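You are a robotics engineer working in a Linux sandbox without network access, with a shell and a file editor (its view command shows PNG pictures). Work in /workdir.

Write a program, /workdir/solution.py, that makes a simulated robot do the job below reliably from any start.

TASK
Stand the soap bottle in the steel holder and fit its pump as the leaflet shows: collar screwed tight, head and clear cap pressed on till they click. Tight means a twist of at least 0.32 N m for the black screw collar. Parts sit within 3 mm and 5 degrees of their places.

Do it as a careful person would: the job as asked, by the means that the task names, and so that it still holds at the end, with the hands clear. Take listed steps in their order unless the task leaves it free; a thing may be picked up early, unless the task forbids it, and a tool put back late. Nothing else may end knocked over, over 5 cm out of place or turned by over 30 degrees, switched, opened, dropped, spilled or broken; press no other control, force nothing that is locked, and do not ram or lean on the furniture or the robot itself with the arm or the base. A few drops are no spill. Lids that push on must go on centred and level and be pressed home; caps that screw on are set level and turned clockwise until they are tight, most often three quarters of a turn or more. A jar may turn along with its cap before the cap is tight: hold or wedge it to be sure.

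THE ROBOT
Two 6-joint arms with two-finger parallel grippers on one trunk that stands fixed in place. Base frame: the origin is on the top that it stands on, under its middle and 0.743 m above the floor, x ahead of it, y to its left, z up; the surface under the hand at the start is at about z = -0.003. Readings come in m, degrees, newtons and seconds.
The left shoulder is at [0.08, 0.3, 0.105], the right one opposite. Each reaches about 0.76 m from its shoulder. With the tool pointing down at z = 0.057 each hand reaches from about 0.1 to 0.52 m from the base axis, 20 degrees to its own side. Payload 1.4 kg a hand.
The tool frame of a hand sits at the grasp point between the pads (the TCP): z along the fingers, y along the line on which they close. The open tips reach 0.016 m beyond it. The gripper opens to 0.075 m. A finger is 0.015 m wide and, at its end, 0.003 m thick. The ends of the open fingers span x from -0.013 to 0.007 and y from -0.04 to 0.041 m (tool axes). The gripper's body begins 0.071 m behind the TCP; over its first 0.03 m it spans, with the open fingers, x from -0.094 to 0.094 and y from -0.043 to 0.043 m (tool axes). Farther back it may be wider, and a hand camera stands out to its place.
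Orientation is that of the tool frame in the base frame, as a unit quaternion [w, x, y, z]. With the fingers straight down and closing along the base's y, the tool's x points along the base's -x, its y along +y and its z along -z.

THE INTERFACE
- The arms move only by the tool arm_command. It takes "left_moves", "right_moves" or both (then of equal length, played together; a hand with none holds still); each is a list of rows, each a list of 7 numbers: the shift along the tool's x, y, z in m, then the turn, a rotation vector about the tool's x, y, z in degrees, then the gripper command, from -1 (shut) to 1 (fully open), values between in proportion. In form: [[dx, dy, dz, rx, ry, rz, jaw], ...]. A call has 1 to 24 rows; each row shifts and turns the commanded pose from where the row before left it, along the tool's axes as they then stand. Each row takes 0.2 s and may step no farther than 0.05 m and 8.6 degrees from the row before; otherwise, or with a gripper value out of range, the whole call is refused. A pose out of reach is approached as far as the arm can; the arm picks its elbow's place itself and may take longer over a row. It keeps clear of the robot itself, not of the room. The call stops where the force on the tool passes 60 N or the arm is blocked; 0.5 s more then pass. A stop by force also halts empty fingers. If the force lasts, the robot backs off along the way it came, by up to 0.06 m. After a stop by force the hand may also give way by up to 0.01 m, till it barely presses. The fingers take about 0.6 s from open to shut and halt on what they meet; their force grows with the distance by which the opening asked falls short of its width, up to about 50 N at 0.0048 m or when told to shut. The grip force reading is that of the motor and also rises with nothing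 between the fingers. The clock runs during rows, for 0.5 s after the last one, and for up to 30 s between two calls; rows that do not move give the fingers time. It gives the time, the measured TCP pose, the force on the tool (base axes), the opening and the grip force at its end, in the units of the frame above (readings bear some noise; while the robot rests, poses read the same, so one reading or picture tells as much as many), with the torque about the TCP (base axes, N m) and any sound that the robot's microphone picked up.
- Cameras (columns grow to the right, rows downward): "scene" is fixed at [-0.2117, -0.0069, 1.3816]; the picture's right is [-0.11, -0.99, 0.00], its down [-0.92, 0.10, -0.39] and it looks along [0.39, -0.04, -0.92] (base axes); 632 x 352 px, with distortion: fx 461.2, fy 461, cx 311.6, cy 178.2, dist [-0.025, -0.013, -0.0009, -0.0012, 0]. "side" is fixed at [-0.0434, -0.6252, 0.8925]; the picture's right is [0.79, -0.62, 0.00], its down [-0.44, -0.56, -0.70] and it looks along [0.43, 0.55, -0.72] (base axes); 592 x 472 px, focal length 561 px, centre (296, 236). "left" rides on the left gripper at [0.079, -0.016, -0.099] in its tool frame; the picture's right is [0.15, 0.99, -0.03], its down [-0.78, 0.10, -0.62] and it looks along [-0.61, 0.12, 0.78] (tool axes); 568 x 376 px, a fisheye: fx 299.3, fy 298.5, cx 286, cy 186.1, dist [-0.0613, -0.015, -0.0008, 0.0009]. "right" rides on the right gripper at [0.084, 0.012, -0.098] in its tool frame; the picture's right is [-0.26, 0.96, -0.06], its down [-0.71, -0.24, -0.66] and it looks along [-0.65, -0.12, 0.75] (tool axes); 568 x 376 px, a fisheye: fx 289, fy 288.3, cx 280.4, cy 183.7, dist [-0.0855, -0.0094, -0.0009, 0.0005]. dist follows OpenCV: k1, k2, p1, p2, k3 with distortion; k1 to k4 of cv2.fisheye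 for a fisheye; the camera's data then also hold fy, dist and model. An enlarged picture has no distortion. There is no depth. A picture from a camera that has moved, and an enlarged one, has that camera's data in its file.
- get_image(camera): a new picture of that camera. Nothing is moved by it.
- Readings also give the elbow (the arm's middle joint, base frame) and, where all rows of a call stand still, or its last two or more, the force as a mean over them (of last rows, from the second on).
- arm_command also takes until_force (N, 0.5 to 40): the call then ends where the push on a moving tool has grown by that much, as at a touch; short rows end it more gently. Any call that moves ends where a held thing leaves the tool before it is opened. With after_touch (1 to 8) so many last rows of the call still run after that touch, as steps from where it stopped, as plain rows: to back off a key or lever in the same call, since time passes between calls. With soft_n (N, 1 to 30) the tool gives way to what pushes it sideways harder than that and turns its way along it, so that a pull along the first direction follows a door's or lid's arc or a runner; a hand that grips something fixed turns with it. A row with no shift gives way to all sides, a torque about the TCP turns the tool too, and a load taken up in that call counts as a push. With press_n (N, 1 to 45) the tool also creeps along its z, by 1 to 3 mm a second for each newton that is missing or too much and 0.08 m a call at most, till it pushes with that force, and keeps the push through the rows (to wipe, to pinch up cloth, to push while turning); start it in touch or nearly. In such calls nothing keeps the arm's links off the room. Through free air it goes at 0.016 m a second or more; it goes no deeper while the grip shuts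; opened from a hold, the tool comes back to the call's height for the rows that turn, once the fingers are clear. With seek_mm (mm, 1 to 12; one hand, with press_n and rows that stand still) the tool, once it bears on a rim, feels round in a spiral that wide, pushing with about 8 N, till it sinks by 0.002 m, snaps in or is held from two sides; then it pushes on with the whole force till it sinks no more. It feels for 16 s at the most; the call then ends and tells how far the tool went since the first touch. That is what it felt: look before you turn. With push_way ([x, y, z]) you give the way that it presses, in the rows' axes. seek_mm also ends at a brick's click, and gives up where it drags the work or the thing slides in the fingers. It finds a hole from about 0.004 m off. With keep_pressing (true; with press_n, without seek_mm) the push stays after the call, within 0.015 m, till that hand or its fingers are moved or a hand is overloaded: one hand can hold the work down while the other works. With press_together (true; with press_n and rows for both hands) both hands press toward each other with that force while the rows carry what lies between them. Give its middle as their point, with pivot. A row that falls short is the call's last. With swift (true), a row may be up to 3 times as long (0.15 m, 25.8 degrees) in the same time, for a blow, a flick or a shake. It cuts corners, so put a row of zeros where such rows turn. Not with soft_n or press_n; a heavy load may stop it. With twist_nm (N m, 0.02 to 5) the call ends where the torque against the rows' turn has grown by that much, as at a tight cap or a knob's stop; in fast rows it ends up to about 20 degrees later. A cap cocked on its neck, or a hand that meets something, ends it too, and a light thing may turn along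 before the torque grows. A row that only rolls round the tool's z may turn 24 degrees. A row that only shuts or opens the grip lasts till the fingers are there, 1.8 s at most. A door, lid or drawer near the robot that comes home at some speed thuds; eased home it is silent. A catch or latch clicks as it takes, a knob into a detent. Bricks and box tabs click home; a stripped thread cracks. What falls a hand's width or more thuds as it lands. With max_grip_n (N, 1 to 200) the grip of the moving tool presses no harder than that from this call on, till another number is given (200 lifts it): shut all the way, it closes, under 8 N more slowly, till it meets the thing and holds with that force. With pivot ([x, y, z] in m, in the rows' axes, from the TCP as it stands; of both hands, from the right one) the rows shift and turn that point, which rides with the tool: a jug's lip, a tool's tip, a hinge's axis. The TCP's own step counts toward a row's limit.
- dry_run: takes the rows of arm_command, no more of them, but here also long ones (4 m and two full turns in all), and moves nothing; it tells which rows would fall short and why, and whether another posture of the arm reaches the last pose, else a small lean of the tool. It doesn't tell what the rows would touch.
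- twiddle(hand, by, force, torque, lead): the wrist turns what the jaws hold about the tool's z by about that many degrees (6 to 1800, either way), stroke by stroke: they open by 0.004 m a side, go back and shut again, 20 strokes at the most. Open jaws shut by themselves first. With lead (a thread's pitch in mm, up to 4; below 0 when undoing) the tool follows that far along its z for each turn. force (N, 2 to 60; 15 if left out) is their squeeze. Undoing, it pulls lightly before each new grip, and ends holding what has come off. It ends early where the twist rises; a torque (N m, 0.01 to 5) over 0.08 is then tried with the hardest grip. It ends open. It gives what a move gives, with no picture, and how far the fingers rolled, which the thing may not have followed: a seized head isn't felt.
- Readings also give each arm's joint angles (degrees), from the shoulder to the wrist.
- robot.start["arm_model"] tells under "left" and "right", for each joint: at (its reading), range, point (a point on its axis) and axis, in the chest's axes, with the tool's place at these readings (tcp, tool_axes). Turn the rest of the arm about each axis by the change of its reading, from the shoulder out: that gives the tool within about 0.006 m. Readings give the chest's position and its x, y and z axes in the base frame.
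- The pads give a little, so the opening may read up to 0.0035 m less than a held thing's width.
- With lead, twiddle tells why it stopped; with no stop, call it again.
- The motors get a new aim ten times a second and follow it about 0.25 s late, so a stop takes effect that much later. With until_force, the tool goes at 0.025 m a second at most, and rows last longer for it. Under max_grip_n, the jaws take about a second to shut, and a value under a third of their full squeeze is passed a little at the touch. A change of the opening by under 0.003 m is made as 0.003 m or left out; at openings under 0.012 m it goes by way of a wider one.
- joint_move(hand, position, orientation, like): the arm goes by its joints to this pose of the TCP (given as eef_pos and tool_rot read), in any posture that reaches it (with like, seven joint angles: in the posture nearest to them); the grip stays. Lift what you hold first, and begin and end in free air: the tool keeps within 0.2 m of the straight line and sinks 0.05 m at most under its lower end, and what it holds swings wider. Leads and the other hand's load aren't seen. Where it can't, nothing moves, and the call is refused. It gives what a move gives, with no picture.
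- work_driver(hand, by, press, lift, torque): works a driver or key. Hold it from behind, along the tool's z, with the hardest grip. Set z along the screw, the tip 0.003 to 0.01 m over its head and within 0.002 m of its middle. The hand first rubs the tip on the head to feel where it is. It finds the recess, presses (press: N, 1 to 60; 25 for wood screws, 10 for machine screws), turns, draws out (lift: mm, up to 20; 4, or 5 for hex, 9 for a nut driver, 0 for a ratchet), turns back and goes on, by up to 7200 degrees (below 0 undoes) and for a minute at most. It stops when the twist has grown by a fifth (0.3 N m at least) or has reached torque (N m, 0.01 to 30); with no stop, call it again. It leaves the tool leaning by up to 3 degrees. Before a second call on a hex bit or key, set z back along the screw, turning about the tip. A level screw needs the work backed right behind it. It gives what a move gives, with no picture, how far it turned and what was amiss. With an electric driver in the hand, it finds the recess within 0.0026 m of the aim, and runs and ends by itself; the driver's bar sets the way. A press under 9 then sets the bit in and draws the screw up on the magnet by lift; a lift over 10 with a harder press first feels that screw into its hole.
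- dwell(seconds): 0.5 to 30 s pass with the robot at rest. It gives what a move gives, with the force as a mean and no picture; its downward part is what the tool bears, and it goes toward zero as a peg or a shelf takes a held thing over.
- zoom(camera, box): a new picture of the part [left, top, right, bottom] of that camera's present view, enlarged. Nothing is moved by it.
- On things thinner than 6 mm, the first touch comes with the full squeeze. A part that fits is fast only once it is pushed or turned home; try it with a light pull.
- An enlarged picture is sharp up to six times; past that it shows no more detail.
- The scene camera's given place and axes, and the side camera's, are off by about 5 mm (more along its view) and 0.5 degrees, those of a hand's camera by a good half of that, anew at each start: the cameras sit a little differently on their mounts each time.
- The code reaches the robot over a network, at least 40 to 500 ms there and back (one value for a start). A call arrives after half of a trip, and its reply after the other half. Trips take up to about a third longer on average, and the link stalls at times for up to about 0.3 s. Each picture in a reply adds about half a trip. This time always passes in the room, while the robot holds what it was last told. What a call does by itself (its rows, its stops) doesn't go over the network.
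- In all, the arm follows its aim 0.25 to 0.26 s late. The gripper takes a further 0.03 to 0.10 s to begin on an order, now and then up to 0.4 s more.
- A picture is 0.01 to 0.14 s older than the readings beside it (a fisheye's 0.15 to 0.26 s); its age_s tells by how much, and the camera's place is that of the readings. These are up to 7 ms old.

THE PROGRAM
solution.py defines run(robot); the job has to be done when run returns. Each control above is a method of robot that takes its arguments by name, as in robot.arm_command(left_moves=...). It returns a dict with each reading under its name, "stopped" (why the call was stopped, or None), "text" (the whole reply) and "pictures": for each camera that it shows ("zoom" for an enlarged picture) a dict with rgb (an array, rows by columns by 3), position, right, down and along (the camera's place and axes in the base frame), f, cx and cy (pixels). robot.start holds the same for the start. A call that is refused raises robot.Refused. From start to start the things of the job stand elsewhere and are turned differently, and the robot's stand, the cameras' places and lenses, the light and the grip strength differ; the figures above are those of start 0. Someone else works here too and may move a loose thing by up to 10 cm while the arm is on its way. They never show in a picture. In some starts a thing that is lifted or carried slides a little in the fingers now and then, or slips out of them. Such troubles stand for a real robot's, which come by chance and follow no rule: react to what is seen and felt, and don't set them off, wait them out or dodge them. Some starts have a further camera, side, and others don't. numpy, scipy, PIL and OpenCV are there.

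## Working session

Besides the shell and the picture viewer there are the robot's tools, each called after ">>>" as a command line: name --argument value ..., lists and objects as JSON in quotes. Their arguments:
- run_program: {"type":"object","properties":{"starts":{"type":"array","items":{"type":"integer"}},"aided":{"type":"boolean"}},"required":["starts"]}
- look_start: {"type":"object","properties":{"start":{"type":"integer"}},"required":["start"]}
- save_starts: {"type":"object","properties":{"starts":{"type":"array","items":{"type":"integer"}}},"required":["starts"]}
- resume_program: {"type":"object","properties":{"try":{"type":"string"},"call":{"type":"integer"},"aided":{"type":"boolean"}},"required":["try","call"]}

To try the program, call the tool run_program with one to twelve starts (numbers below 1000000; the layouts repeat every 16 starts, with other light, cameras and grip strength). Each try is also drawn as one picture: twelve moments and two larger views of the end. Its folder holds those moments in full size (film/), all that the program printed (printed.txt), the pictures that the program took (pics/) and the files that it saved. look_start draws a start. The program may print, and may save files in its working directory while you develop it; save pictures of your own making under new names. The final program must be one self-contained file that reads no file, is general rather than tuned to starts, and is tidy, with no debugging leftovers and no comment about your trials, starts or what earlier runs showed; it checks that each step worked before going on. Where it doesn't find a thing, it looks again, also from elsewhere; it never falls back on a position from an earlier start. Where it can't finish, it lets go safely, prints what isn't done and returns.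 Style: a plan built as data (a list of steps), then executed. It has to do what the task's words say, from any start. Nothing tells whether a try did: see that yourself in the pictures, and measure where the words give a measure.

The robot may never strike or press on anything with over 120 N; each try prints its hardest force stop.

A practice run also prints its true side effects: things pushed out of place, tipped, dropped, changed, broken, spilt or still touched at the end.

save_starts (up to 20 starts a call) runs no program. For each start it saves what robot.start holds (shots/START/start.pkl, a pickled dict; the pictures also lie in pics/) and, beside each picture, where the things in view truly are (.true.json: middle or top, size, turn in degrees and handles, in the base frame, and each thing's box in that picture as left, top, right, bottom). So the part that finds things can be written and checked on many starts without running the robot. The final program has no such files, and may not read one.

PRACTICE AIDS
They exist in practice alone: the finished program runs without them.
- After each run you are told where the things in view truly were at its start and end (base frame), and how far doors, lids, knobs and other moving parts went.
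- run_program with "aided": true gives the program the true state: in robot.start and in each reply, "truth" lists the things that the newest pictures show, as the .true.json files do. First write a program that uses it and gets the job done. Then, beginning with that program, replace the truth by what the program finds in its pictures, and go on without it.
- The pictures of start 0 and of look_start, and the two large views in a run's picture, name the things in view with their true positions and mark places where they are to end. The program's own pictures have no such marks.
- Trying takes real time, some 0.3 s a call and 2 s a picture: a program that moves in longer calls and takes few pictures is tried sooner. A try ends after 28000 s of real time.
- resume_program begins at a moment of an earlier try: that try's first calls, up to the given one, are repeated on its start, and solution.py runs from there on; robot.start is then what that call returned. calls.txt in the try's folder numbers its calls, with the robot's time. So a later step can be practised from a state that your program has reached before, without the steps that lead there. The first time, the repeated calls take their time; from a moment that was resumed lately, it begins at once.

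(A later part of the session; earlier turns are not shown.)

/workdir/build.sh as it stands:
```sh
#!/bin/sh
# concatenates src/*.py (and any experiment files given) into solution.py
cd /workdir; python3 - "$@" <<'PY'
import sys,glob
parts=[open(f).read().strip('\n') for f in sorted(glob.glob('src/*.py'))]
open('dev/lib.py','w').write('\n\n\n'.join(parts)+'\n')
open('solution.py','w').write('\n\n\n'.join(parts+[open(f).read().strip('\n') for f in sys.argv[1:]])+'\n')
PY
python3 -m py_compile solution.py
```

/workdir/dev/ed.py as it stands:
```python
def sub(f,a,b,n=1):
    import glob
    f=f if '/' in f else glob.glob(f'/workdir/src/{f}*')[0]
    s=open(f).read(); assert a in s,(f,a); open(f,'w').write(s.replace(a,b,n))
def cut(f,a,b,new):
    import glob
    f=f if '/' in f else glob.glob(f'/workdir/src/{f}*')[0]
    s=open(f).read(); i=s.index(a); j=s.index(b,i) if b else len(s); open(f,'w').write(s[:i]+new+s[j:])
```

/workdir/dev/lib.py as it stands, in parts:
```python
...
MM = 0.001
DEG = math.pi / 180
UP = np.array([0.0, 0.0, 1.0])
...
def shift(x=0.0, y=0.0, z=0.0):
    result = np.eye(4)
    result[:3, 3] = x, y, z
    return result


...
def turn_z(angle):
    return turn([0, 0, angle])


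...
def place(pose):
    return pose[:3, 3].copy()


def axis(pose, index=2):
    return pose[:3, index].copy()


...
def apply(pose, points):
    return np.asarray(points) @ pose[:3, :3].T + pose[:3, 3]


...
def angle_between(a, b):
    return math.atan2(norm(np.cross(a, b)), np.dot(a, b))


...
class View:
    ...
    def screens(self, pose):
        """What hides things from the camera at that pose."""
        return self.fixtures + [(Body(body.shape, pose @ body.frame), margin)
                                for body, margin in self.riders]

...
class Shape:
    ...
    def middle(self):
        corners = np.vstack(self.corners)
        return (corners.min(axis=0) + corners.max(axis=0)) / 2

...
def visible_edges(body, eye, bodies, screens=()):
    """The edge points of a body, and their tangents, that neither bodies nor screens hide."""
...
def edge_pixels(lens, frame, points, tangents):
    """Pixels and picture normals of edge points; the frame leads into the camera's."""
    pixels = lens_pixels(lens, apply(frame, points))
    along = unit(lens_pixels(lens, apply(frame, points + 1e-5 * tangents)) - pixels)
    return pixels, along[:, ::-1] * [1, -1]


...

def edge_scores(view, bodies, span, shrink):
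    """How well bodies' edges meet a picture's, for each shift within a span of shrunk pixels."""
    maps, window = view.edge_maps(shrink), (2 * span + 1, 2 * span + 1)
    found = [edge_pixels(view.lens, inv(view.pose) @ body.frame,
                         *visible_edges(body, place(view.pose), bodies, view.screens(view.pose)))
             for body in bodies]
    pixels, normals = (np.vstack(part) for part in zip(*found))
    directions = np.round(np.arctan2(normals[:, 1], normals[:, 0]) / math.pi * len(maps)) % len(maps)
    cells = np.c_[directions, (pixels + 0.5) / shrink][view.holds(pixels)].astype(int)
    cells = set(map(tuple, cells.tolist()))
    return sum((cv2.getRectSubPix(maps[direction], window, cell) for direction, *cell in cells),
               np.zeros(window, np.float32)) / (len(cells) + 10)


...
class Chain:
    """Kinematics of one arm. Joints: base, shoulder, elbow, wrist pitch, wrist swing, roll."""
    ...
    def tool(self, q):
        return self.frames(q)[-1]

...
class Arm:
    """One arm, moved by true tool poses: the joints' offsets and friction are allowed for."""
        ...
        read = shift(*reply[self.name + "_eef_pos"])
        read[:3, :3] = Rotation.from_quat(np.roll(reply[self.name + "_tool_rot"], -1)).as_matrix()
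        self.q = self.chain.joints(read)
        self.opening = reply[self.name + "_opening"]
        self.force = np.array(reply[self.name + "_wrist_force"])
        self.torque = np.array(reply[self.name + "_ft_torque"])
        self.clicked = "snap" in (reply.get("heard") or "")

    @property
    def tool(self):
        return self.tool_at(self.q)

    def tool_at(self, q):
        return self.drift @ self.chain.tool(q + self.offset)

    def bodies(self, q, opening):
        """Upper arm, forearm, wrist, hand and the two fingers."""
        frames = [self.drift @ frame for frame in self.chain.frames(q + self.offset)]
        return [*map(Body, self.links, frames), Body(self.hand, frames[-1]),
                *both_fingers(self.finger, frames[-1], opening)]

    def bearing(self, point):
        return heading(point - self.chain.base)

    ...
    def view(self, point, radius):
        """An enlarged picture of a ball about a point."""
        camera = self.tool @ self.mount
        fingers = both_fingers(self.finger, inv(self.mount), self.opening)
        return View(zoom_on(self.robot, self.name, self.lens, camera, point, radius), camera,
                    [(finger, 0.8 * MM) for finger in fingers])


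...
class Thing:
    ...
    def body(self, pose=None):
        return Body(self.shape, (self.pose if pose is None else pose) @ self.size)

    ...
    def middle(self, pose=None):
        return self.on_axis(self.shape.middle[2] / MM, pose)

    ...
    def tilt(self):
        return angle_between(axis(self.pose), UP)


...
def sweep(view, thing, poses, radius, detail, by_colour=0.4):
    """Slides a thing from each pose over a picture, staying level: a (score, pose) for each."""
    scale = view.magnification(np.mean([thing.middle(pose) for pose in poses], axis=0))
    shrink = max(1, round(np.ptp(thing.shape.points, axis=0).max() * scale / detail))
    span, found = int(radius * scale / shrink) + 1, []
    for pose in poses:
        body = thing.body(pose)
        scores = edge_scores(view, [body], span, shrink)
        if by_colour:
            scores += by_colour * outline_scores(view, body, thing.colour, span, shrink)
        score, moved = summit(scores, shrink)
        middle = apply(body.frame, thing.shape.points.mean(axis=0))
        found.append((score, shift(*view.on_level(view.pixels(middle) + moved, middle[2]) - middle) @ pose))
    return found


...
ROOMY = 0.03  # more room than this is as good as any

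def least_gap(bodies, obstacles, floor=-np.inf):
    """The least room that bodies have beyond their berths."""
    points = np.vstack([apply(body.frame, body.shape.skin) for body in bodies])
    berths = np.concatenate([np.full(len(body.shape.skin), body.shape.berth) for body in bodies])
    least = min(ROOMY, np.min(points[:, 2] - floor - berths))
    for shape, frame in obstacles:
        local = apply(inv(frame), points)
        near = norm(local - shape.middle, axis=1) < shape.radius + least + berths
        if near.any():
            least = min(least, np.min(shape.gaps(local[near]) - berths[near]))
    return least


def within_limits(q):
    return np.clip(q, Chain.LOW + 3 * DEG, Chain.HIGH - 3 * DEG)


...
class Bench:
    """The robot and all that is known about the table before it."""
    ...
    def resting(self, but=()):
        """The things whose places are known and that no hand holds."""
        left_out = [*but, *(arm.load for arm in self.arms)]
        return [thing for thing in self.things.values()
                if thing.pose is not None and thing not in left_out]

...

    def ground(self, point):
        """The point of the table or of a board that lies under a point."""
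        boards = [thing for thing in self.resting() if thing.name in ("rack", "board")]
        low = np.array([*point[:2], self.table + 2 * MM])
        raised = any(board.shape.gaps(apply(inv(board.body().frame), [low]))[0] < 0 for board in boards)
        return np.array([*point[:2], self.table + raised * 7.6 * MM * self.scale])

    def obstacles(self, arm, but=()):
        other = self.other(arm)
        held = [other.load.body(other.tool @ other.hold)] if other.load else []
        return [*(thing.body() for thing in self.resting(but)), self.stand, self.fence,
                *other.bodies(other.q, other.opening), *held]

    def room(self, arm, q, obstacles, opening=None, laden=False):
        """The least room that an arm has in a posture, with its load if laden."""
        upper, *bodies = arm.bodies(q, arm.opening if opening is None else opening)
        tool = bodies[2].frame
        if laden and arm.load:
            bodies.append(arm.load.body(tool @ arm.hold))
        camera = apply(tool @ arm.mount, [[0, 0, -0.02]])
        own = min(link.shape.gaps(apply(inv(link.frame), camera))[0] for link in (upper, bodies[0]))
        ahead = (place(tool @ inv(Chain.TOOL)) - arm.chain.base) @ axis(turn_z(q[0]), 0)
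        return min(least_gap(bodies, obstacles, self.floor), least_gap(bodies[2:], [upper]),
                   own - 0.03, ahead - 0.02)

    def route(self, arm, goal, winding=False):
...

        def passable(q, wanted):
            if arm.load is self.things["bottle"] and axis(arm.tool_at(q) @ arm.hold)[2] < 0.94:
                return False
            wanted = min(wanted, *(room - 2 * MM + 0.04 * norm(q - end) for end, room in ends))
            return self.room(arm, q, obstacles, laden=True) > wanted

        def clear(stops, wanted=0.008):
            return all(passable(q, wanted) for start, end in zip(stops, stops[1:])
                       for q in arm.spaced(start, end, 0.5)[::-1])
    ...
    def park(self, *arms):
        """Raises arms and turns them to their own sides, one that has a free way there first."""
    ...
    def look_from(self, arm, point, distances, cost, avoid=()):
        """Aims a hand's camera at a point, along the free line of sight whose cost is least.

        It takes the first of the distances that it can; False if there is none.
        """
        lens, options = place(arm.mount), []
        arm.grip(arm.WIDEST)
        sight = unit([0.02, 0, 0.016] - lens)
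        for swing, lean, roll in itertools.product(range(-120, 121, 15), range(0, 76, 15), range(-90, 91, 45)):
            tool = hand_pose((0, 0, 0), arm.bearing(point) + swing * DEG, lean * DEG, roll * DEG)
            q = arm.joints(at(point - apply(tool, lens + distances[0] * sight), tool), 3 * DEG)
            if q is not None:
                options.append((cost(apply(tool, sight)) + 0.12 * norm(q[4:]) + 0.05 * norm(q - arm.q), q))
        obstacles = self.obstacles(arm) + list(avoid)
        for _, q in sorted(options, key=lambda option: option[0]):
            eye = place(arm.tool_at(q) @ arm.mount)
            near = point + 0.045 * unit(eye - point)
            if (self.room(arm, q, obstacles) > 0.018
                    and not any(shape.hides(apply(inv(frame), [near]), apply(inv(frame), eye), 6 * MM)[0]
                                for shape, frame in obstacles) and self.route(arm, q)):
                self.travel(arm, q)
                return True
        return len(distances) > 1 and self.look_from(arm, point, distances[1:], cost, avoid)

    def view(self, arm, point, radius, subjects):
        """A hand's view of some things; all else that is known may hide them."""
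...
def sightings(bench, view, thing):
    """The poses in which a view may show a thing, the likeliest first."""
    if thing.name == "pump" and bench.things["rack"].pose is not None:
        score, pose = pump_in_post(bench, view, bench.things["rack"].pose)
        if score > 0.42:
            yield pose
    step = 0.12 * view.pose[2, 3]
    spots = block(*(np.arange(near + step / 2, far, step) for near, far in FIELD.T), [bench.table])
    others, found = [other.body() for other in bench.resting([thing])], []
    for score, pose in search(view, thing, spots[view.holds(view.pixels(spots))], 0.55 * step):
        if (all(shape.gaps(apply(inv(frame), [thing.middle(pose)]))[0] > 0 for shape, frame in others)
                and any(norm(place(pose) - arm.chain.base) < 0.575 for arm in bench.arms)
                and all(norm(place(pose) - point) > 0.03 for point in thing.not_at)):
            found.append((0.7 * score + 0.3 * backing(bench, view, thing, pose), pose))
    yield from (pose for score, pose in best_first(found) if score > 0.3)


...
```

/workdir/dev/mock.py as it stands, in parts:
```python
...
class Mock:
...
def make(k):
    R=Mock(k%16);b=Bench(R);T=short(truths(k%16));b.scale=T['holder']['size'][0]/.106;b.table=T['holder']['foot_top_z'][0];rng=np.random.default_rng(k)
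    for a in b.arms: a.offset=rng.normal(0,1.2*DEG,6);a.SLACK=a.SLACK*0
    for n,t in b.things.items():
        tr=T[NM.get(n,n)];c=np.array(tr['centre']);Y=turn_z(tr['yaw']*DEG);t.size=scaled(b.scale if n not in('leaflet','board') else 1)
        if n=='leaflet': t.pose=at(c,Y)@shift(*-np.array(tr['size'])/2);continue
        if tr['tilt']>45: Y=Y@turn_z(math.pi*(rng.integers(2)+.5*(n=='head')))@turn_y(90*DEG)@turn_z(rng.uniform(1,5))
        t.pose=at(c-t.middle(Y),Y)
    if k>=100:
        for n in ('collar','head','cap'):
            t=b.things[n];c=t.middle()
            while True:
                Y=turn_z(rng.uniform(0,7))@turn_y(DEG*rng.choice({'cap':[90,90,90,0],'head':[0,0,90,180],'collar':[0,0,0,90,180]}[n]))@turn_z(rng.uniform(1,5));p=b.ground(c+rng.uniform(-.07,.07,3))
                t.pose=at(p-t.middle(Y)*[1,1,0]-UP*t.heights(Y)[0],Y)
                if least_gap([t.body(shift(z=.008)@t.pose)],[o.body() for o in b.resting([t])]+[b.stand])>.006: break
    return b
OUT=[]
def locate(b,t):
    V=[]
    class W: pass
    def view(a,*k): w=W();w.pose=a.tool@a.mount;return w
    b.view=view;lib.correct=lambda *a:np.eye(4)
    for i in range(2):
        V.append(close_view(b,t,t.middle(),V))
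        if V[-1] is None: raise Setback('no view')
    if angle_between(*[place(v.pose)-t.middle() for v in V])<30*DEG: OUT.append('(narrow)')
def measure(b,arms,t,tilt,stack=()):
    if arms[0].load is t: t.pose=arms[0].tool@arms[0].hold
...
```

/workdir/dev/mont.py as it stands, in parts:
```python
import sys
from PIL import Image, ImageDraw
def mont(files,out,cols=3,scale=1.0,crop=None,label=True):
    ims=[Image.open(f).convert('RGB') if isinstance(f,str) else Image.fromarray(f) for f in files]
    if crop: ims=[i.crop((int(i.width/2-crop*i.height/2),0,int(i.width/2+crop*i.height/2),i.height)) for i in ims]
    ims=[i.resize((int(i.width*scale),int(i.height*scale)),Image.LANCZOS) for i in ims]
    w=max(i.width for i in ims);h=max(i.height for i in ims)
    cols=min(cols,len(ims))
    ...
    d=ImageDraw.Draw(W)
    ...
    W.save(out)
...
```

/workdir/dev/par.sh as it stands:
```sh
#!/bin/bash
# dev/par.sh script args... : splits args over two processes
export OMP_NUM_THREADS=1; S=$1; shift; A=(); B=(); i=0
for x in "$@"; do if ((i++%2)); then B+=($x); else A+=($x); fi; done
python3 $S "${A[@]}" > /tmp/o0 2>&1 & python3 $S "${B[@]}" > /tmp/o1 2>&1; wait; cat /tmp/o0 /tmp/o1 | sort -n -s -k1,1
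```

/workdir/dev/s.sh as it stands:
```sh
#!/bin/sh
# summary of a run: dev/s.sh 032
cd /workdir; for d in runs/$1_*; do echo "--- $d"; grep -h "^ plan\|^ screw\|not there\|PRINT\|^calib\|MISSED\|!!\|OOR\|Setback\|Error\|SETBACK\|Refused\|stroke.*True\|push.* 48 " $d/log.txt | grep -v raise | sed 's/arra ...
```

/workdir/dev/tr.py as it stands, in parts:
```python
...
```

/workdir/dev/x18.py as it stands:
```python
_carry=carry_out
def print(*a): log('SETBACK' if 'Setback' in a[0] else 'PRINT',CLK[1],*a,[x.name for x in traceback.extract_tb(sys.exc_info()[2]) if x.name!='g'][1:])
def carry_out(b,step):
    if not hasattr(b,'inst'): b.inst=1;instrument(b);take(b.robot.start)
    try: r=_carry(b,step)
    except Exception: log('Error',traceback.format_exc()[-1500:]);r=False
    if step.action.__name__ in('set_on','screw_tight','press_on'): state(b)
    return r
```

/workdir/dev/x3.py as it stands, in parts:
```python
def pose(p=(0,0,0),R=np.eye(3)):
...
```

>>> run_program --starts '[21,3]' --aided true

```text
start 21: the program ran to its end; ended at 688 s after 524 calls; force stops 0; side effects: none; picture: runs/038_start21/film.png
truly, at the start (base frame, m): steel holder middle [0.269, -0.022, 0.01], turned -45.0 degrees; hand soap bottle middle [0.317, 0.114, 0.055], turned 4.0 degrees; foaming pump middle [0.371, 0.209, 0.075], turned -115.0 degrees; black screw collar middle [0.221, -0.213, 0.015], turned -38.0 degrees; white pump head middle [0.294, -0.299, 0.012], turned 9.0 degrees; clear cap middle [0.317, -0.22, 0.021], turned -17.0 degrees; pump leaflet middle [0.509, -0.394, 0.131], turned -82.0 degrees; bottle board middle [0.325, 0.178, 0.049], turned -93.0 degrees; cap board middle [0.271, -0.274, -0.002], turned -100.0 degrees
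truly, at the end (base frame, m): steel holder middle [0.269, -0.022, 0.01], turned -45.0 degrees; hand soap bottle middle [0.269, -0.022, 0.058], turned -47.0 degrees; foaming pump middle [0.27, -0.023, 0.083], turned -154.0 degrees; black screw collar middle [0.269, -0.022, 0.112], turned -55.0 degrees; white pump head middle [0.293, -0.299, 0.012], turned 9.0 degrees; clear cap middle [0.316, -0.22, 0.021], turned 74.0 degrees; cap board middle [0.27, -0.274, -0.002], turned -101.0 degrees; bottle board middle [0.324, 0.177, 0.049], turned -93.0 degrees; pump leaflet middle [0.512, -0.551, 0.131], turned -77.0 degrees

start 3: the program ran to its end; ended at 318 s after 250 calls; force stops 0; side effects: none; picture: runs/038_start3/film.png
truly, at the start (base frame, m): steel holder middle [0.347, -0.025, 0.01], turned -172.0 degrees; hand soap bottle middle [0.398, 0.126, 0.054], turned -74.0 degrees; foaming pump middle [0.379, 0.215, 0.074], turned -2.0 degrees; black screw collar middle [0.324, -0.324, 0.014], turned -112.0 degrees; white pump head middle [0.385, -0.228, 0.004], turned 2.0 degrees; clear cap middle [0.188, -0.305, 0.012], turned 0.0 degrees; pump leaflet middle [0.533, -0.291, 0.135], turned -95.0 degrees; bottle board middle [0.336, 0.181, 0.048], turned -89.0 degrees; cap board middle [0.31, -0.314, -0.002], turned -89.0 degrees
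truly, at the end (base frame, m): steel holder middle [0.347, -0.025, 0.01], turned -172.0 degrees; hand soap bottle middle [0.346, -0.025, 0.057], turned -172.0 degrees; foaming pump middle [0.346, -0.026, 0.081], turned -44.0 degrees; black screw collar middle [0.287, -0.282, 0.014], turned -113.0 degrees; white pump head middle [0.385, -0.228, 0.004], turned 2.0 degrees; clear cap middle [0.188, -0.305, 0.012], turned 0.0 degrees; cap board middle [0.31, -0.314, -0.002], turned -89.0 degrees; bottle board middle [0.336, 0.181, 0.048], turned -89.0 degrees; pump leaflet middle [0.533, -0.291, 0.135], turned -95.0 degrees
```

```bash
cd /workdir && dev/s.sh 038 200
```

```text
--- runs/038_start21
 planview scene 23
 planview scene 82
calib 15 [0.83 0.7 0.58] [0.5 0.72 0.6 ] least 0.4667463506577066
 not there cap 90
 planview scene 110
 planview side 117
 not there cap 128
 not there cap 139
 not there cap 148
 plan bottle left direct q [-34 10 14 57 8 -38] lean 11
 plan pump left direct q [-15 -7 23 45 -3 5] lean 29
 plan collar right direct q [ 29 -19 54 43 -9 22] lean 17
 screw left arc 168 helper [ 22 9 61 -19 56 43]
 stroke 503 True 12 9 9 12 16 9 9 15 6 10 10 19 34 55 73 F [ 0.6 -3.5 1.1]
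 stroke 512 True 77 F [-0.8 -2.8 1.4]
Error h, whole)
KeyError: 'bottle'
PRINT 524 Not done: see how the holder stands now; set the head on the pump; press the head till it clicks; set the clear cap on the collar; press the clear cap till it clicks []
TRUE holder[269 -22 10] y-45 t0 bottle[ 0 0 48] y-47 t0 pump[ 1 -1 73] y-154 t0 collar[ 0 0 102] y-55 t0 head[ 24 -277 2] y9 t0 cap[ 47 -198 11] y74 t90
--- runs/038_start3
 planview scene 23
 planview scene 83
calib 15 [0.79 0.66 0.59] [0.76 0.76 0.87] least 0.4401025527069781
 plan bottle left direct q [-27 21 0 57 7 -41] lean 11
 plan pump left direct q [-16 -8 24 41 2 -4] lean 29
 plan collar right direct q [-5 -4 42 33 1 -4] lean 16
SETBACK 240 Setback in the step 'set the collar on the neck': the collar isn't seen where it should be ['set_on', 'fetch', 'pick', 'measure']
Error cate(bench, whole)
KeyError: 'bottle'
PRINT 250 Not done: set the collar on the neck; screw the collar tight; see how the holder stands now; set the head on the pump; press the head till it clicks; set the clear cap on the collar; press t
TRUE holder[347 -25 10] y-172 t0 bottle[-1 0 47] y-172 t0 pump[-1 -1 71] y-44 t0 collar[ -60 -257 4] y-113 t0 head[ 38 -203 -6] y2 t90 cap[-159 -280 2] y0 t90
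```

```bash
cd /workdir && grep -v "meas\|gripped\|stroke" runs/038_start21/log.txt | cut -c1-190 | head -42; grep -A14 Error runs/038_start3/log.txt | grep -v '\^\|~~' | tail -8
```

```text
 planview scene 23
survey [14.2, 25] leaflet[ 4 -2  6] t0/0 holder[1 0 6] t0/0 rack[1 0 6] t0/0 board[1 1 6] t0/0 bottle[8 5 2] t12/0 pump[2 1 7] t0/0 collar[ 1 -2  2] t8/0 head[-1  2 -1] t1/0 cap[238  31  -2]
survey [14.2, 27] leaflet[ 4 -2  6] t0/0 holder[1 0 6] t0/0 rack[1 0 6] t0/0 board[1 1 6] t0/0 bottle[8 5 2] t12/0 pump[2 1 7] t0/0 collar[ 1 -2  2] t8/0 head[-1  2 -1] t1/0 cap[238  31  -2]
 planview scene 82
calib 15 [0.83 0.7  0.58] [0.5  0.72 0.6 ] least 0.4667463506577066
  recog 90 cap #1 [0.15 0.28] sup -25 False [ 557. -170.   10.] t90 h8
 not there cap 90
 planview scene 110
 planview side 117
  recog 128 cap #2 [0.18 0.25] sup -20 True [420. 174.  35.] t85 h175
 not there cap 128
  recog 139 cap #3 [0.29 0.21] sup -6 True [373.  98.  20.] t89 h160
 not there cap 139
  recog 148 cap #4 [0.19 0.14] sup -45 False [ 392. -433.    8.] t88 h107
 not there cap 148
  recog 156 cap #5 [0.61 0.52] sup 104 False [ 332. -214.   18.] t90 h-15
  recog 160 cap #6 [0.6  0.52 0.58] sup 159 True [ 332. -215.   18.] t89 h164
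  recog 166 head #7 [0.85 0.78] sup 192 True [ 310. -290.   13.] t0 h38
  recog 176 collar #8 [0.69 0.71] sup 247 True [ 235. -209.   13.] t0 h-5
== set_on bottle [239.1, 176] cpu 61
  recog 183 bottle #9 [0.63 0.64] sup 247 True [329. 120.  53.] t0 h-32
 plan bottle left direct q [-34.  10.  14.  57.   8. -38.] lean 11
 watch ('left', array([-56.,  22., -12.,  68.,   3., -11.])) ('right', array([ 50., -51.,  77.,   8.,   1.,  40.]))
  push 221 3  F [-1.9  0.2  1.7]
  push 225 4  F [ 0.7 -1.6  5.6]
TRUE holder[269 -22  10] y-45 t0 bottle[ 0  0 48] y-45 t0 pump[102 231  65] y-115 t0 collar[ -48 -191    5] y-39 t0 head[  24 -277    2] y9 t0 cap[  47 -198   11] y74 t90
== set_on pump [314.6, 237] cpu 67
  recog 245 pump #21 [0.79 0.7 ] sup 245 True [380. 215.  73.] t0 h4
 plan pump left direct q [-15.  -7.  23.  45.  -3.   5.] lean 29
 watch ('left', array([-57.,   9., -23.,  72.,   1.,  -2.])) ('right', array([ 16., -26.,  43.,  43.,  52.,  -9.]))
  push 273 3  F [ 3.3 -4.5  4.1]
  push 277 4  F [-0.1  0.2  3.8]
TRUE holder[269 -22  10] y-45 t0 bottle[ 0  0 48] y-45 t0 pump[ 0  1 73] y-150 t0 collar[ -48 -191    5] y-39 t0 head[  24 -277    2] y9 t0 cap[  47 -198   11] y74 t90
== set_on collar [385.3, 287] cpu 74
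  recog 296 collar #31 [0.7  0.71] sup 251 True [ 235. -209.   13.] t0 h26
 plan collar right direct q [ 29. -19.  54.  43.  -9.  22.] lean 17
 watch ('right', array([ 52.,  13., -15.,  77.,  -2.,   2.])) ('left', array([-12.,  -3.,  30.,  62., -74.,  89.]))
  push 325 3  F [2.7 3.  3.1]
  push 336 3  F [ 0.5 -0.8  1.5]
  push 339 3  F [2.  1.3 3.5]
TRUE holder[269 -22  10] y-45 t0 bottle[-1  0 48] y-45 t0 pump[-1 -1 73] y-154 t0 collar[ -1   0 108] y5 t0 head[  24 -277    2] y9 t0 cap[  47 -198   11] y74 t90
== screw_tight collar [470.6, 352] cpu 82
  File "solution.py", line 1471, in close_view
    if bench.look_from(arm, point, part.shape.radius + np.array([0.19, 0.26]), cost):
  File "solution.py", line 1147, in look_from
--
KeyError: 'bottle'

TRUE holder[347 -25  10] y-172 t0 bottle[-1  0 47] y-172 t0 pump[-1 -1 71] y-44 t0 collar[ -60 -257    4] y-113 t0 head[  38 -203   -6] y2 t90 cap[-159 -280    2] y0 t90
PRINT 250 Not done: set the collar on the neck; screw the collar tight; see how the holder stands now; set the head on the pump; press the head till it clicks; set the clear cap on the collar; press the clear cap till it clicks. []
```

View /workdir/runs/038_start21/film.png

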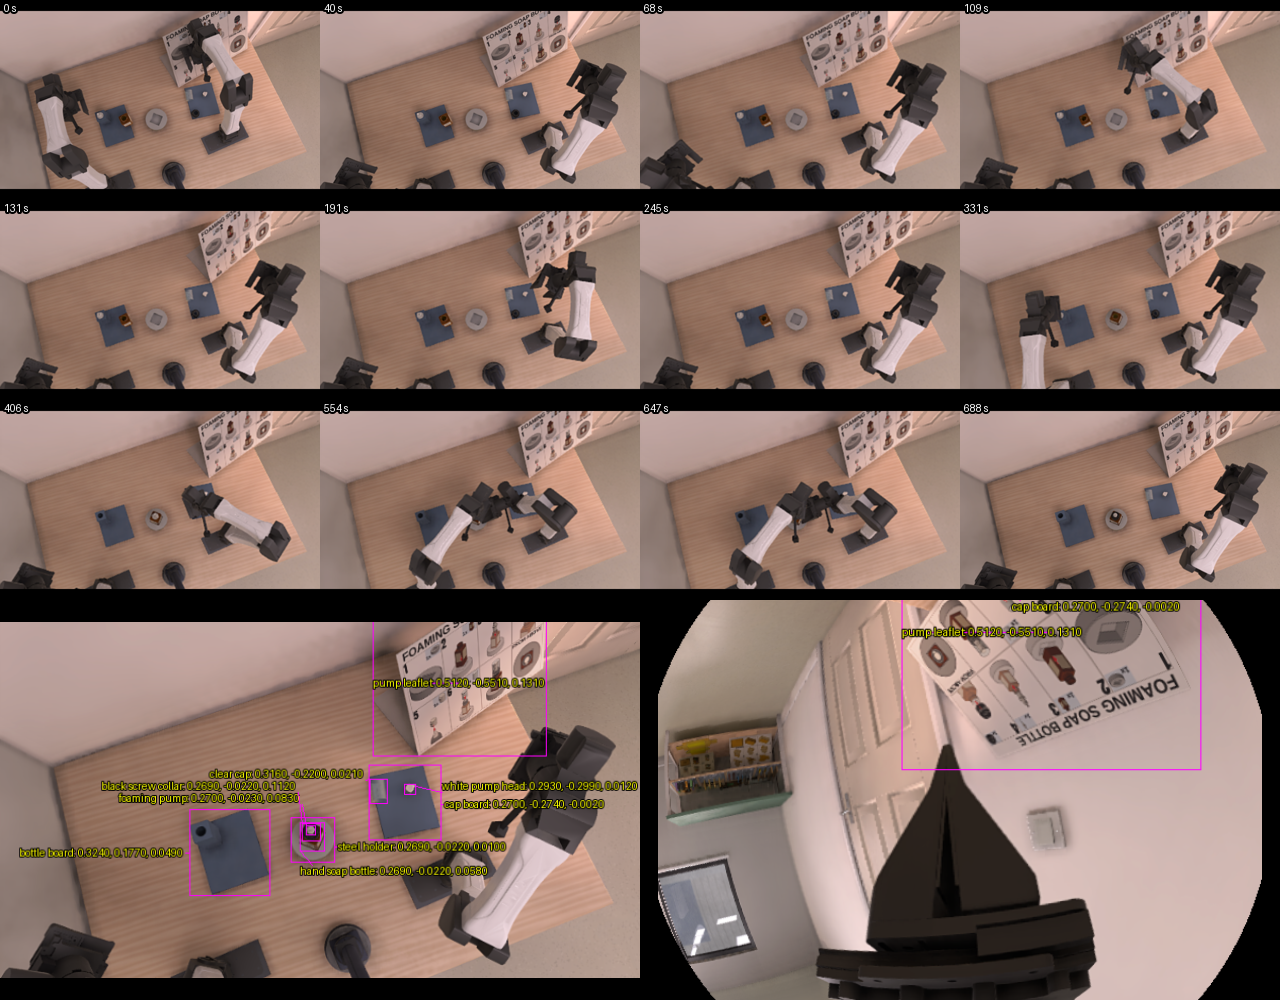

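```bash
cd /workdir && sed -n '82,97p' runs/038_start21/calls.txt | tr '\n' ';'; ls runs/038_start21/film; ls runs/038_start21/pics | sed -n '100,140p' | tr '\n' ' '; cat > /tmp/t.py <<'EOF'
import sys; sys.path.insert(0,'dev')
from mock import *
import mock
def load(path,k):
    d=pickle.load(open('runs/'+path+'.pkl','rb'));R=Mock(k%16);R.start=d['start'];R.r.update({k:v for k,v in R.start.items() if k!='pictures'});R.r.update(stopped=None,text='');b=Bench(R);mock.K=k
    vars(b).update(d['bench']);b.stack=[b.things[n] for n in d['stack']]
    for a,v in zip(b.arms,d['arms']):
        vars(a).update(v);a.SLACK=a.SLACK*0;a.aim=a.q;T=a.chain.tool(a.q);R.r[a.name+'_eef_pos']=place(T);R.r[a.name+'_tool_rot']=np.roll(Rotation.from_matrix(T[:3,:3]).as_quat(),1)
    for n,v in d['things'].items(): vars(b.things[n]).update(v)
    return b
if __name__=='__main__':
    b=load('038_start21/state176',21);c=b.things['cap'];c.pose=shift(*np.array([.565,-.18,.012])-c.middle())@c.pose
    P=Arm.play
    def pl(a,aims,*x,**k):
        print(a.name,a.q/DEG,aims[-1]/DEG,[int(1000*least_gap(a.bodies(u,a.opening),[b.things['leaflet'].body()])) for u in aims],place(a.tool_at(aims[-1]))*1000);P(a,aims,*x,**k)
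    Arm.play=pl
    mock.locate(b,c);c.pose=None;print(b.floor,b.room(b.arms[1],b.arms[1].q,b.obstacles(b.arms[1])));b.park(*b.arms)
EOF
cp /tmp/t.py dev/ld.py; python3 /tmp/t.py
```

```text
82 102.6 s zoom;83 109.0 s arm_command;84 109.1 s zoom;85 109.2 s zoom;86 111.5 s arm_command;87 114.0 s arm_command;88 115.6 s arm_command;89 115.7 s zoom;90 116.0 s zoom;91 118.2 s arm_command;92 122.8 s arm_command;93 123.8 s arm_command;94 123.9 s get_image;95 124.2 s zoom;96 124.5 s zoom;97 124.7 s zoom;00_0s.png
01_40s.png
02_68s.png
03_109s.png
04_131s.png
05_191s.png
06_245s.png
07_331s.png
08_406s.png
09_554s.png
10_647s.png
11_688s.png
081_zoom.png 082_zoom.json 082_zoom.png 083_zoom.json 083_zoom.png 084_zoom.json 084_zoom.png 085_zoom.json 085_zoom.png 086_zoom.json 086_zoom.png 087_zoom.json 087_zoom.png 088_zoom.json 088_zoom.png 089_zoom.json 089_zoom.png 090_zoom.json 090_zoom.png 091_zoom.json 091_zoom.png 092_zoom.json 092_zoom.png 093_zoom.json 093_zoom.png 096_zoom.json 096_zoom.png 097_zoom.json 097_zoom.png 102_zoom.json 102_zoom.png 103_zoom.json 103_zoom.png 108_scene.json 108_scene.png 109_zoom.json 109_zoom.png 110_zoom.json 110_zoom.png 111_zoom.json 111_zoom.png right [-18.   6.  30.  84.  38. -43.] [-18. -14.  15.  84.  38. -43.] [30, 30, 30, 30, 30, 30, 30] [ 278. -284.  191.]
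right [-18. -14.  15.  84.  38. -43.] [ 40.  30. -36.  84. -60. -10.] [30, 30, 30, 30, 30, 30, 30, 30, 30, 30, 30, 30, 30, 30, 30, 30, 30, 30] [ 451. -161.  259.]
right [ 40.  30. -36.  84. -60. -10.] [ 40.  50. -21.  59. -60. -10.] [30, 30, 30, 12, 11, 17, 21] [ 487. -130.   51.]
right [ 40.  50. -21.  59. -60. -10.] [ 40.  50. -21.  59. -60. -10.] [21] [ 487. -130.   51.]
0.05140107228501128 -0.04168594306040635
right [ 40.  50. -21.  59. -60. -10.] [ 40.  50. -27.  65. -60. -10.] [22] [ 491. -126.   77.]
right [ 40.  50. -27.  65. -60. -10.] [-40. -32. -10.  84.   0.   0.] [-9, -15, -17, -10, -1, -1, 21, 30, 30, 30, 30, 30, 30, 30, 30, 30, 30, 30, 30, 30, 30] [ 205. -414.  354.]
right [-40. -32. -10.  84.   0.  -0.] [-40. -32.  -4.  83.   0.   0.] [30] [ 208. -417.  324.]
```

```bash
cd /workdir
python3 - <<'EOF'
import sys; sys.path.insert(0,'dev')
from ed import *
cut('70','def least_gap','def within_limits','''def gaps_to(bodies, obstacles, levels=()):
    """The room that bodies have, beyond their berths, over each level and to each obstacle."""
    points = np.vstack([apply(body.frame, body.shape.skin) for body in bodies])
    berths = np.concatenate([np.full(len(body.shape.skin), body.shape.berth) for body in bodies])
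    gaps = [np.min(points[:, 2] - berths) - level for level in levels]
    for shape, frame in obstacles:
        local = apply(inv(frame), points)
        near = norm(local - shape.middle, axis=1) < shape.radius + ROOMY + berths
        gaps.append(np.min(shape.gaps(local[near]) - berths[near]) if near.any() else ROOMY)
    return np.minimum(gaps, ROOMY)


''')
cut('70','    @property\n    def floor','    def ground','''    @property
    def floor(self):
        """The height to travel and look above: clear of small parts, and of whatever is missing."""
        heights = [thing.heights(np.eye(4))[1] for thing in self.things.values()
                   if thing.pose is None and thing.name != "leaflet"]
        return self.table + max([0.045, *heights])

''')
cut('70','    def room(self','        def clear(stops','''    def rooms(self, arm, q, obstacles, opening=None, laden=False):
        """An arm's room in a posture, with its load if laden: over the floor, over the table,
        to each obstacle and to itself."""
        upper, *bodies = arm.bodies(q, arm.opening if opening is None else opening)
        tool = bodies[2].frame
        if laden and arm.load:
            bodies.append(arm.load.body(tool @ arm.hold))
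        camera = apply(tool @ arm.mount, [[0, 0, -0.02]])
        own = min(link.shape.gaps(apply(inv(link.frame), camera))[0] for link in (upper, bodies[0]))
        ahead = (place(tool @ inv(Chain.TOOL)) - arm.chain.base) @ axis(turn_z(q[0]), 0)
        return np.r_[gaps_to(bodies, obstacles, (self.floor, self.table)), gaps_to(bodies[2:], [upper]),
                     own - 0.03, ahead - 0.02]

    def room(self, arm, q, obstacles, opening=None, laden=False):
        """The least of these, the floor aside."""
        return self.rooms(arm, q, obstacles, opening, laden)[1:].min()

    def route(self, arm, goal, winding=False):
        """Postures to pass on the way to a goal: the lowest way that keeps clear.

        What is close at one of its ends may be close near that end.
        """
        obstacles = self.obstacles(arm)
        ends = [(q, self.rooms(arm, q, obstacles, laden=True)) for q in (arm.q, goal)]

        def passable(q, wanted):
            if arm.load and arm.load.name == "bottle" and axis(arm.tool_at(q) @ arm.hold)[2] < upright:
                return False
            for end, rooms in ends:
                wanted = np.minimum(wanted, rooms - 2 * MM + (0.04 - np.minimum(rooms, 0)) * norm(q - end))
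            return np.all(self.rooms(arm, q, obstacles, laden=True) > wanted)

''')
sub('70','''        def passable(q, wanted):
            if arm.load and arm.load.name == "bottle" and axis(arm.tool_at(q) @ arm.hold)[2] < upright:
''','''        def tilt(q):
            return angle_between(axis(arm.tool_at(q) @ arm.hold), UP)

        def passable(q, wanted):
            if arm.load and arm.load.name == "bottle" and tilt(q) > max(tilt(arm.q), tilt(goal)) + 18 * DEG:
''')
sub('70','self.room(arm, q, obstacles) > 0.018','self.rooms(arm, q, obstacles).min() > 0.018')
sub('82','np.array([0.19, 0.26])','np.array([0.19, 0.22, 0.27])')
sub('/workdir/dev/mock.py','least_gap([t.body(shift(z=.008)@t.pose)],[o.body() for o in b.resting([t])]+[b.stand])','gaps_to([t.body(shift(z=.008)@t.pose)],[o.body() for o in b.resting([t])]+[b.stand]).min()')
sub('/workdir/dev/mock.py',"""    if angle_between(*[place(v.pose)-t.middle() for v in V])<30*DEG: OUT.append('(narrow)')""","""    if angle_between(*[place(v.pose)-t.middle() for v in V])<30*DEG: OUT.append('(narrow)')
    if 'V' in os.environ: OUT.append(str([(int(angle_between(place(v.pose)-t.middle(),UP)/DEG),int(100*norm(place(v.pose)-t.middle()))) for v in V]))""")
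EOF
./build.sh dev/dbg.py dev/x18.py && time V=1 dev/par.sh dev/mock.py 9 3 8 14; python3 - <<'EOF'
import cv2,numpy as np
ims=[cv2.imread(f'/workdir/runs/038_start21/plan{k}.jpg')[330:830,850:1350] for k in (110,117)]
cv2.imwrite('/workdir/v/a.png',np.hstack(ims))
EOF
```

```text
3 cal14 |bot [(45, 24), (45, 24)] L11 |pum [(45, 25), (44, 25)] L29 |col [(41, 21), (47, 21)] R18 |sc R60 w0 l58 |hea [(41, 20), (41, 20)] R~0:29 (8) [(41, 20), (41, 20)] R17 |pr |cap [(46, 22), (35, 22)] R29 |pr 19s
8 cal14 |bot [(44, 24), (43, 24)] L11 |pum [(44, 25), (43, 25)] L24 |col [(44, 21), (43, 21)] R12 |sc R180 w0 l66 |hea (narrow) [(43, 23), (43, 23)] R~90:8 (0) [(44, 20), (44, 20)] R~0:29 (11) [(44, 20), (44, 20)] R11 |pr |cap [(43, 22), (44, 22)] R15 |pr 20s
9 cal13 |bot [(42, 24), (41, 24)] L18 |pum [(42, 25), (41, 25)] L36 |col (narrow) [(41, 21), (34, 21)] R17 |sc R180 w0 l66 |hea [(43, 20), (43, 20)] R17 |pr |cap [(43, 22), (41, 22)] R26 |pr park:-9 calib:1 close:4 watch:-2 screw:0 16s
14 cal13 |bot (narrow) [(48, 24), (48, 24)] L24 |pum [(49, 25), (49, 25)] R42 |col [(41, 21), (41, 21)] R18 |sc R156 w0 l66 |hea [(41, 20), (41, 20)] R18 |pr |cap [(41, 22), (40, 22)] R~90:2 (0) [(41, 22), (40, 22)] R29 |pr raise:27 park:-8 screw:-8 19s
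real	0m38.644s
user	1m15.134s
sys	0m0.121s
```

View /workdir/v/a.png

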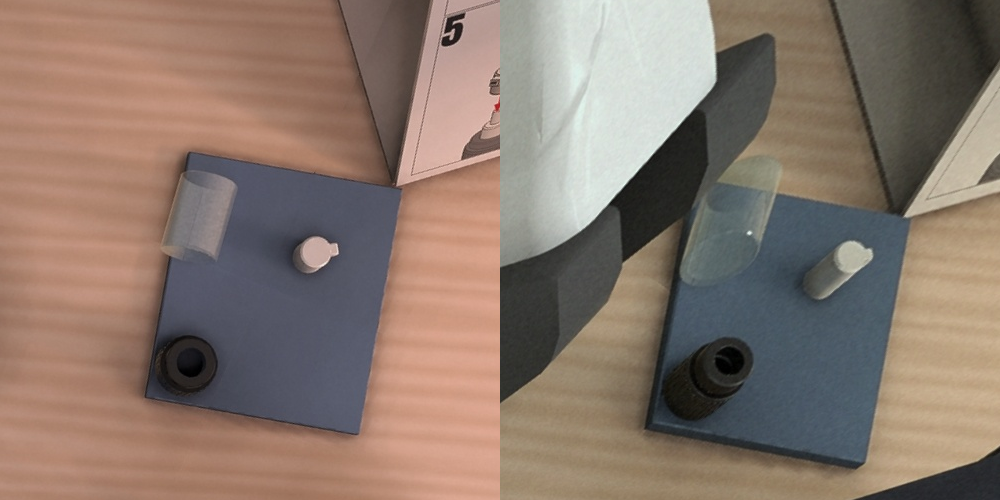

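```bash
cd /workdir && python3 - <<'EOF'
import sys; sys.path.insert(0,'dev')
from ed import *
sub('50','def edge_scores(view, bodies, span, shrink):','def edge_scores(view, bodies, span, shrink, screened=True):')
sub('50','''    found = [edge_pixels(view.lens, inv(view.pose) @ body.frame,
                         *visible_edges(body, place(view.pose), bodies, view.screens(view.pose)))
             for body in bodies]''','''    screens = view.screens(view.pose) if screened else []
    found = [edge_pixels(view.lens, inv(view.pose) @ body.frame,
                         *visible_edges(body, place(view.pose), bodies, screens)) for body in bodies]''')
sub('60','edge_scores(view, [body], span, shrink)','edge_scores(view, [body], span, shrink, screened=radius < 0.023)')
sub('75','step = 0.12 * view.pose[2, 3]','step = max(0.12 * view.pose[2, 3], 0.05)')
EOF
./build.sh dev/dbg.py dev/x18.py; time dev/par.sh dev/sv.py 13 18 22 28 17 29 11 10
```

```text
10 10 le68/49(11,0) ho67/24 ra73/47 bo79/52 bo66/27 co81/55 he67/41 ca51/48 23s
11 11 le80/46(8,0) ho84/23 ra70/42 bo85/- bo67/29 co66/27 he65/38 ca59/57 18s
13 13 le60/44(8,0) ho83/42 ra69/46 bo76/50 bo46/31 co69/47 he65/53 ca!!39/40 22s
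17 30 le61/38(2,0) ho40/23 ra59/49 bo78/33 bo42/34 co73/47 he67/39 ca48/37 23s
18 17 le64/48(23,0) ho79/23 ra74/47 bo68/35 bo71/33 co77/39 he74/37 ca!!44/51 21s
22 21 le72/32(4,0) ho85/21 ra72/42 bo81/- bo58/32 co77/31 he75/47 ca!!-/36 22s
28 31 le68/39(1,0) ho80/34 ra68/57 bo86/40 bo71/35 co64/32 he59/51 ca52/41 22s
29 46 le74/43(16,0) ho63/25 ra64/46 bo68/56 bo48/32 co70/31 he74/40 ca50/39 23s
real	1m33.717s
user	3m0.877s
sys	0m2.491s
```

>>> run_program --starts '[21,3]' --aided true

```text
start 21: the program ran to its end; ended at 1034 s after 784 calls; force stops 0; side effects: none; picture: runs/039_start21/film.png
truly, at the start (base frame, m): steel holder middle [0.269, -0.022, 0.01], turned -45.0 degrees; hand soap bottle middle [0.317, 0.114, 0.055], turned 4.0 degrees; foaming pump middle [0.371, 0.209, 0.075], turned -115.0 degrees; black screw collar middle [0.221, -0.213, 0.015], turned -38.0 degrees; white pump head middle [0.294, -0.299, 0.012], turned 9.0 degrees; clear cap middle [0.317, -0.22, 0.021], turned -17.0 degrees; pump leaflet middle [0.509, -0.394, 0.131], turned -82.0 degrees; bottle board middle [0.325, 0.178, 0.049], turned -93.0 degrees; cap board middle [0.271, -0.274, -0.002], turned -100.0 degrees
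truly, at the end (base frame, m): steel holder middle [0.269, -0.022, 0.01], turned -45.0 degrees; hand soap bottle middle [0.27, -0.022, 0.058], turned -45.0 degrees; foaming pump middle [0.269, -0.023, 0.083], turned -140.0 degrees; black screw collar middle [0.27, -0.022, 0.112], turned -49.0 degrees; white pump head middle [0.271, -0.021, 0.152], turned 133.0 degrees; clear cap middle [0.27, -0.022, 0.143], turned 155.0 degrees; cap board middle [0.271, -0.274, -0.002], turned -100.0 degrees; pump leaflet middle [0.501, -0.442, 0.131], turned -82.0 degrees; bottle board middle [0.324, 0.178, 0.049], turned -93.0 degrees

start 3: the program ran to its end; ended at 1183 s after 944 calls; force stops 0; side effects: none; picture: runs/039_start3/film.png
truly, at the start (base frame, m): steel holder middle [0.347, -0.025, 0.01], turned -172.0 degrees; hand soap bottle middle [0.398, 0.126, 0.054], turned -74.0 degrees; foaming pump middle [0.379, 0.215, 0.074], turned -2.0 degrees; black screw collar middle [0.324, -0.324, 0.014], turned -112.0 degrees; white pump head middle [0.385, -0.228, 0.004], turned 2.0 degrees; clear cap middle [0.188, -0.305, 0.012], turned 0.0 degrees; pump leaflet middle [0.533, -0.291, 0.135], turned -95.0 degrees; bottle board middle [0.336, 0.181, 0.048], turned -89.0 degrees; cap board middle [0.31, -0.314, -0.002], turned -89.0 degrees
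truly, at the end (base frame, m): steel holder middle [0.344, -0.025, 0.01], turned -179.0 degrees; hand soap bottle middle [0.344, -0.025, 0.057], turned -179.0 degrees; foaming pump middle [0.343, -0.025, 0.081], turned -61.0 degrees; black screw collar middle [0.344, -0.025, 0.11], turned 5.0 degrees; white pump head middle [0.343, -0.027, 0.149], turned 0.0 degrees; clear cap middle [0.344, -0.025, 0.14], turned -139.0 degrees; cap board middle [0.31, -0.314, -0.002], turned -89.0 degrees; bottle board middle [0.336, 0.181, 0.048], turned -89.0 degrees; pump leaflet middle [0.533, -0.291, 0.135], turned -95.0 degrees
```

```bash
cd /workdir && sed -i 's/\^ plan\\|/^ plan \\|/' dev/s.sh; dev/s.sh 039 200
```

```text
--- runs/039_start21
calib 15 [0.83 0.74 0.6 ] [0.49 0.69 0.67] least 0.3963702921631461
 not there cap 90
 not there cap 120
 not there cap 132
 not there cap 147
 not there cap 153
 not there cap 159
 plan bottle left direct q [-34 10 14 57 8 -38] lean 11
 plan pump left direct q [-15 -7 23 45 -2 4] lean 29
 plan collar right direct q [ 28 -19 54 44 -9 23] lean 17
 screw left arc 156 helper [ 22 9 61 -20 56 44]
 stroke 556 True 15 48 59 F [-1 -2.4 0.8]
 stroke 566 True 86 F [ 3.1 -7.7 3.5]
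 plan head right direct q [ 4 -2 39 52 -18 70] lean 18
 !! [854.8, 643] None snap
 push 643 48 click F [-1.9 -1.2 35.6]
 plan cap right direct q [ 34 -19 64 10 -37 32] lean 51
 !! [1014.0, 772] None snap
 push 772 48 click F [ 2.3 1.6 20.3]
PRINT 784 The bottle stands in its holder with pump, collar, head and cap fitted []
TRUE holder[269 -22 10] y-45 t0 bottle[ 1 0 48] y-45 t0 pump[ 0 -1 73] y-140 t0 collar[ 1 0 102] y-49 t0 head[ 2 1 142] y133 t0 cap[ 1 0 133] y155 t0
--- runs/039_start3
calib 15 [0.81 0.67 0.59] [0.75 0.75 0.83] least 0.5333099093403839
 plan bottle left direct q [-27 21 1 57 7 -41] lean 11
 plan pump left direct q [-16 -8 24 41 2 -4] lean 29
 plan collar right direct q [-5 -5 43 33 1 -4] lean 16
 screw left arc 72 helper [ 72 24 39 -21 -55 -50]
 stroke 616 True 13 17 11 17 10 28 51 62 F [-3.6 3.3 -0.3]
 stroke 628 True 43 62 F [ 3.7 -7.2 0 ]
 plan head right LAYOVER 0 q [ -5 21 21 54 47 -100] lean 48
 plan head right LAYOVER 90 q [-2 2 50 39 29 85] lean 29
 plan head left LAYOVER 0 q [-63 30 13 -5 -1 1] lean 48
 plan head left direct q [ 21 -7 44 47 -18 83] lean 17
 !! [1019.4, 809] None snap
 push 809 48 click F [ 0.9 -1.4 11.1]
 plan cap right direct q [-1 15 35 68 -1 -0] lean 29
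 !! [1167.7, 935] None snap
 push 935 48 click F [ 0 1 35.8]
PRINT 944 The bottle stands in its holder with pump, collar, head and cap fitted []
TRUE holder[344 -25 10] y-179 t0 bottle[ 0 0 47] y-179 t0 pump[-1 0 71] y-61 t0 collar[ 0 0 100] y5 t0 head[ -1 -2 139] y0 t0 cap[ 0 0 130] y-139 t0
```

```bash
cd /workdir && grep -v "meas\|gripped\|stroke" runs/039_start21/log.txt | cut -c1-150 | sed -n '4,24p'; ls runs/039_start21/film runs/039_start21/*.pkl runs/039_start21/plan*| tr '\n' ' '; python3 dev/mont.py v/a.png 3 0.55 $(ls runs/039_start21/film/* | head -6)
```

```text
 planview scene 82
calib 15 [0.83 0.74 0.6 ] [0.49 0.69 0.67] least 0.3963702921631461
  recog 90 cap #1 [0.21 0.21] sup -28 False [ 576. -186.   -0.] t101 h-13
 not there cap 90
 planview scene 110
  recog 120 cap #2 [0.26 0.2 ] sup -21 True [  83. -214.   -8.] t92 h0
 not there cap 120
  recog 132 cap #3 [0.17 0.33] sup -11 False [ 89. 218.  11.] t103 h-88
 not there cap 132
 planview side 141
  recog 147 cap #4 [0.12 0.07] sup -37 False [270. -91.  -1.] t103 h-108
 not there cap 147
  recog 153 cap #5 [0.06 0.2 ] sup -56 False [ 294. -148.   16.] t99 h179
 not there cap 153
  recog 159 cap #6 [0.21 0.1 ] sup -36 False [ 312. -313.   17.] t87 h83
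 not there cap 159
  recog 167 cap #7 [0.61 0.5 ] sup 102 False [ 332. -215.   20.] t90 h-15
  recog 171 cap #8 [0.62 0.51 0.61] sup 164 False [ 332. -215.   20.] t89 h164
  recog 176 cap #9 [0.51 0.6  0.49] sup 141 True [ 332. -215.   19.] t89 h164
  recog 182 head #10 [0.82 0.82] sup 192 True [ 312. -291.   13.] t0 h40
  recog 192 collar #11 [0.71 0.68] sup 245 True [ 238. -210.   14.] t0 h22
runs/039_start21/plan110.jpg runs/039_start21/plan141.jpg runs/039_start21/plan23.jpg runs/039_start21/plan82.jpg runs/039_start21/state192.pkl runs/039_start21/state249.pkl runs/039_start21/state318.pkl runs/039_start21/state385.pkl runs/039_start21/state585.pkl runs/039_start21/state655.pkl runs/039_start21/state657.pkl runs/039_start21/state745.pkl  runs/039_start21/film: 00_0s.png 01_41s.png 02_95s.png 03_138s.png 04_224s.png 05_317s.png 06_476s.png 07_630s.png 08_772s.png 09_874s.png 10_981s.png 11_1034s.png 
```

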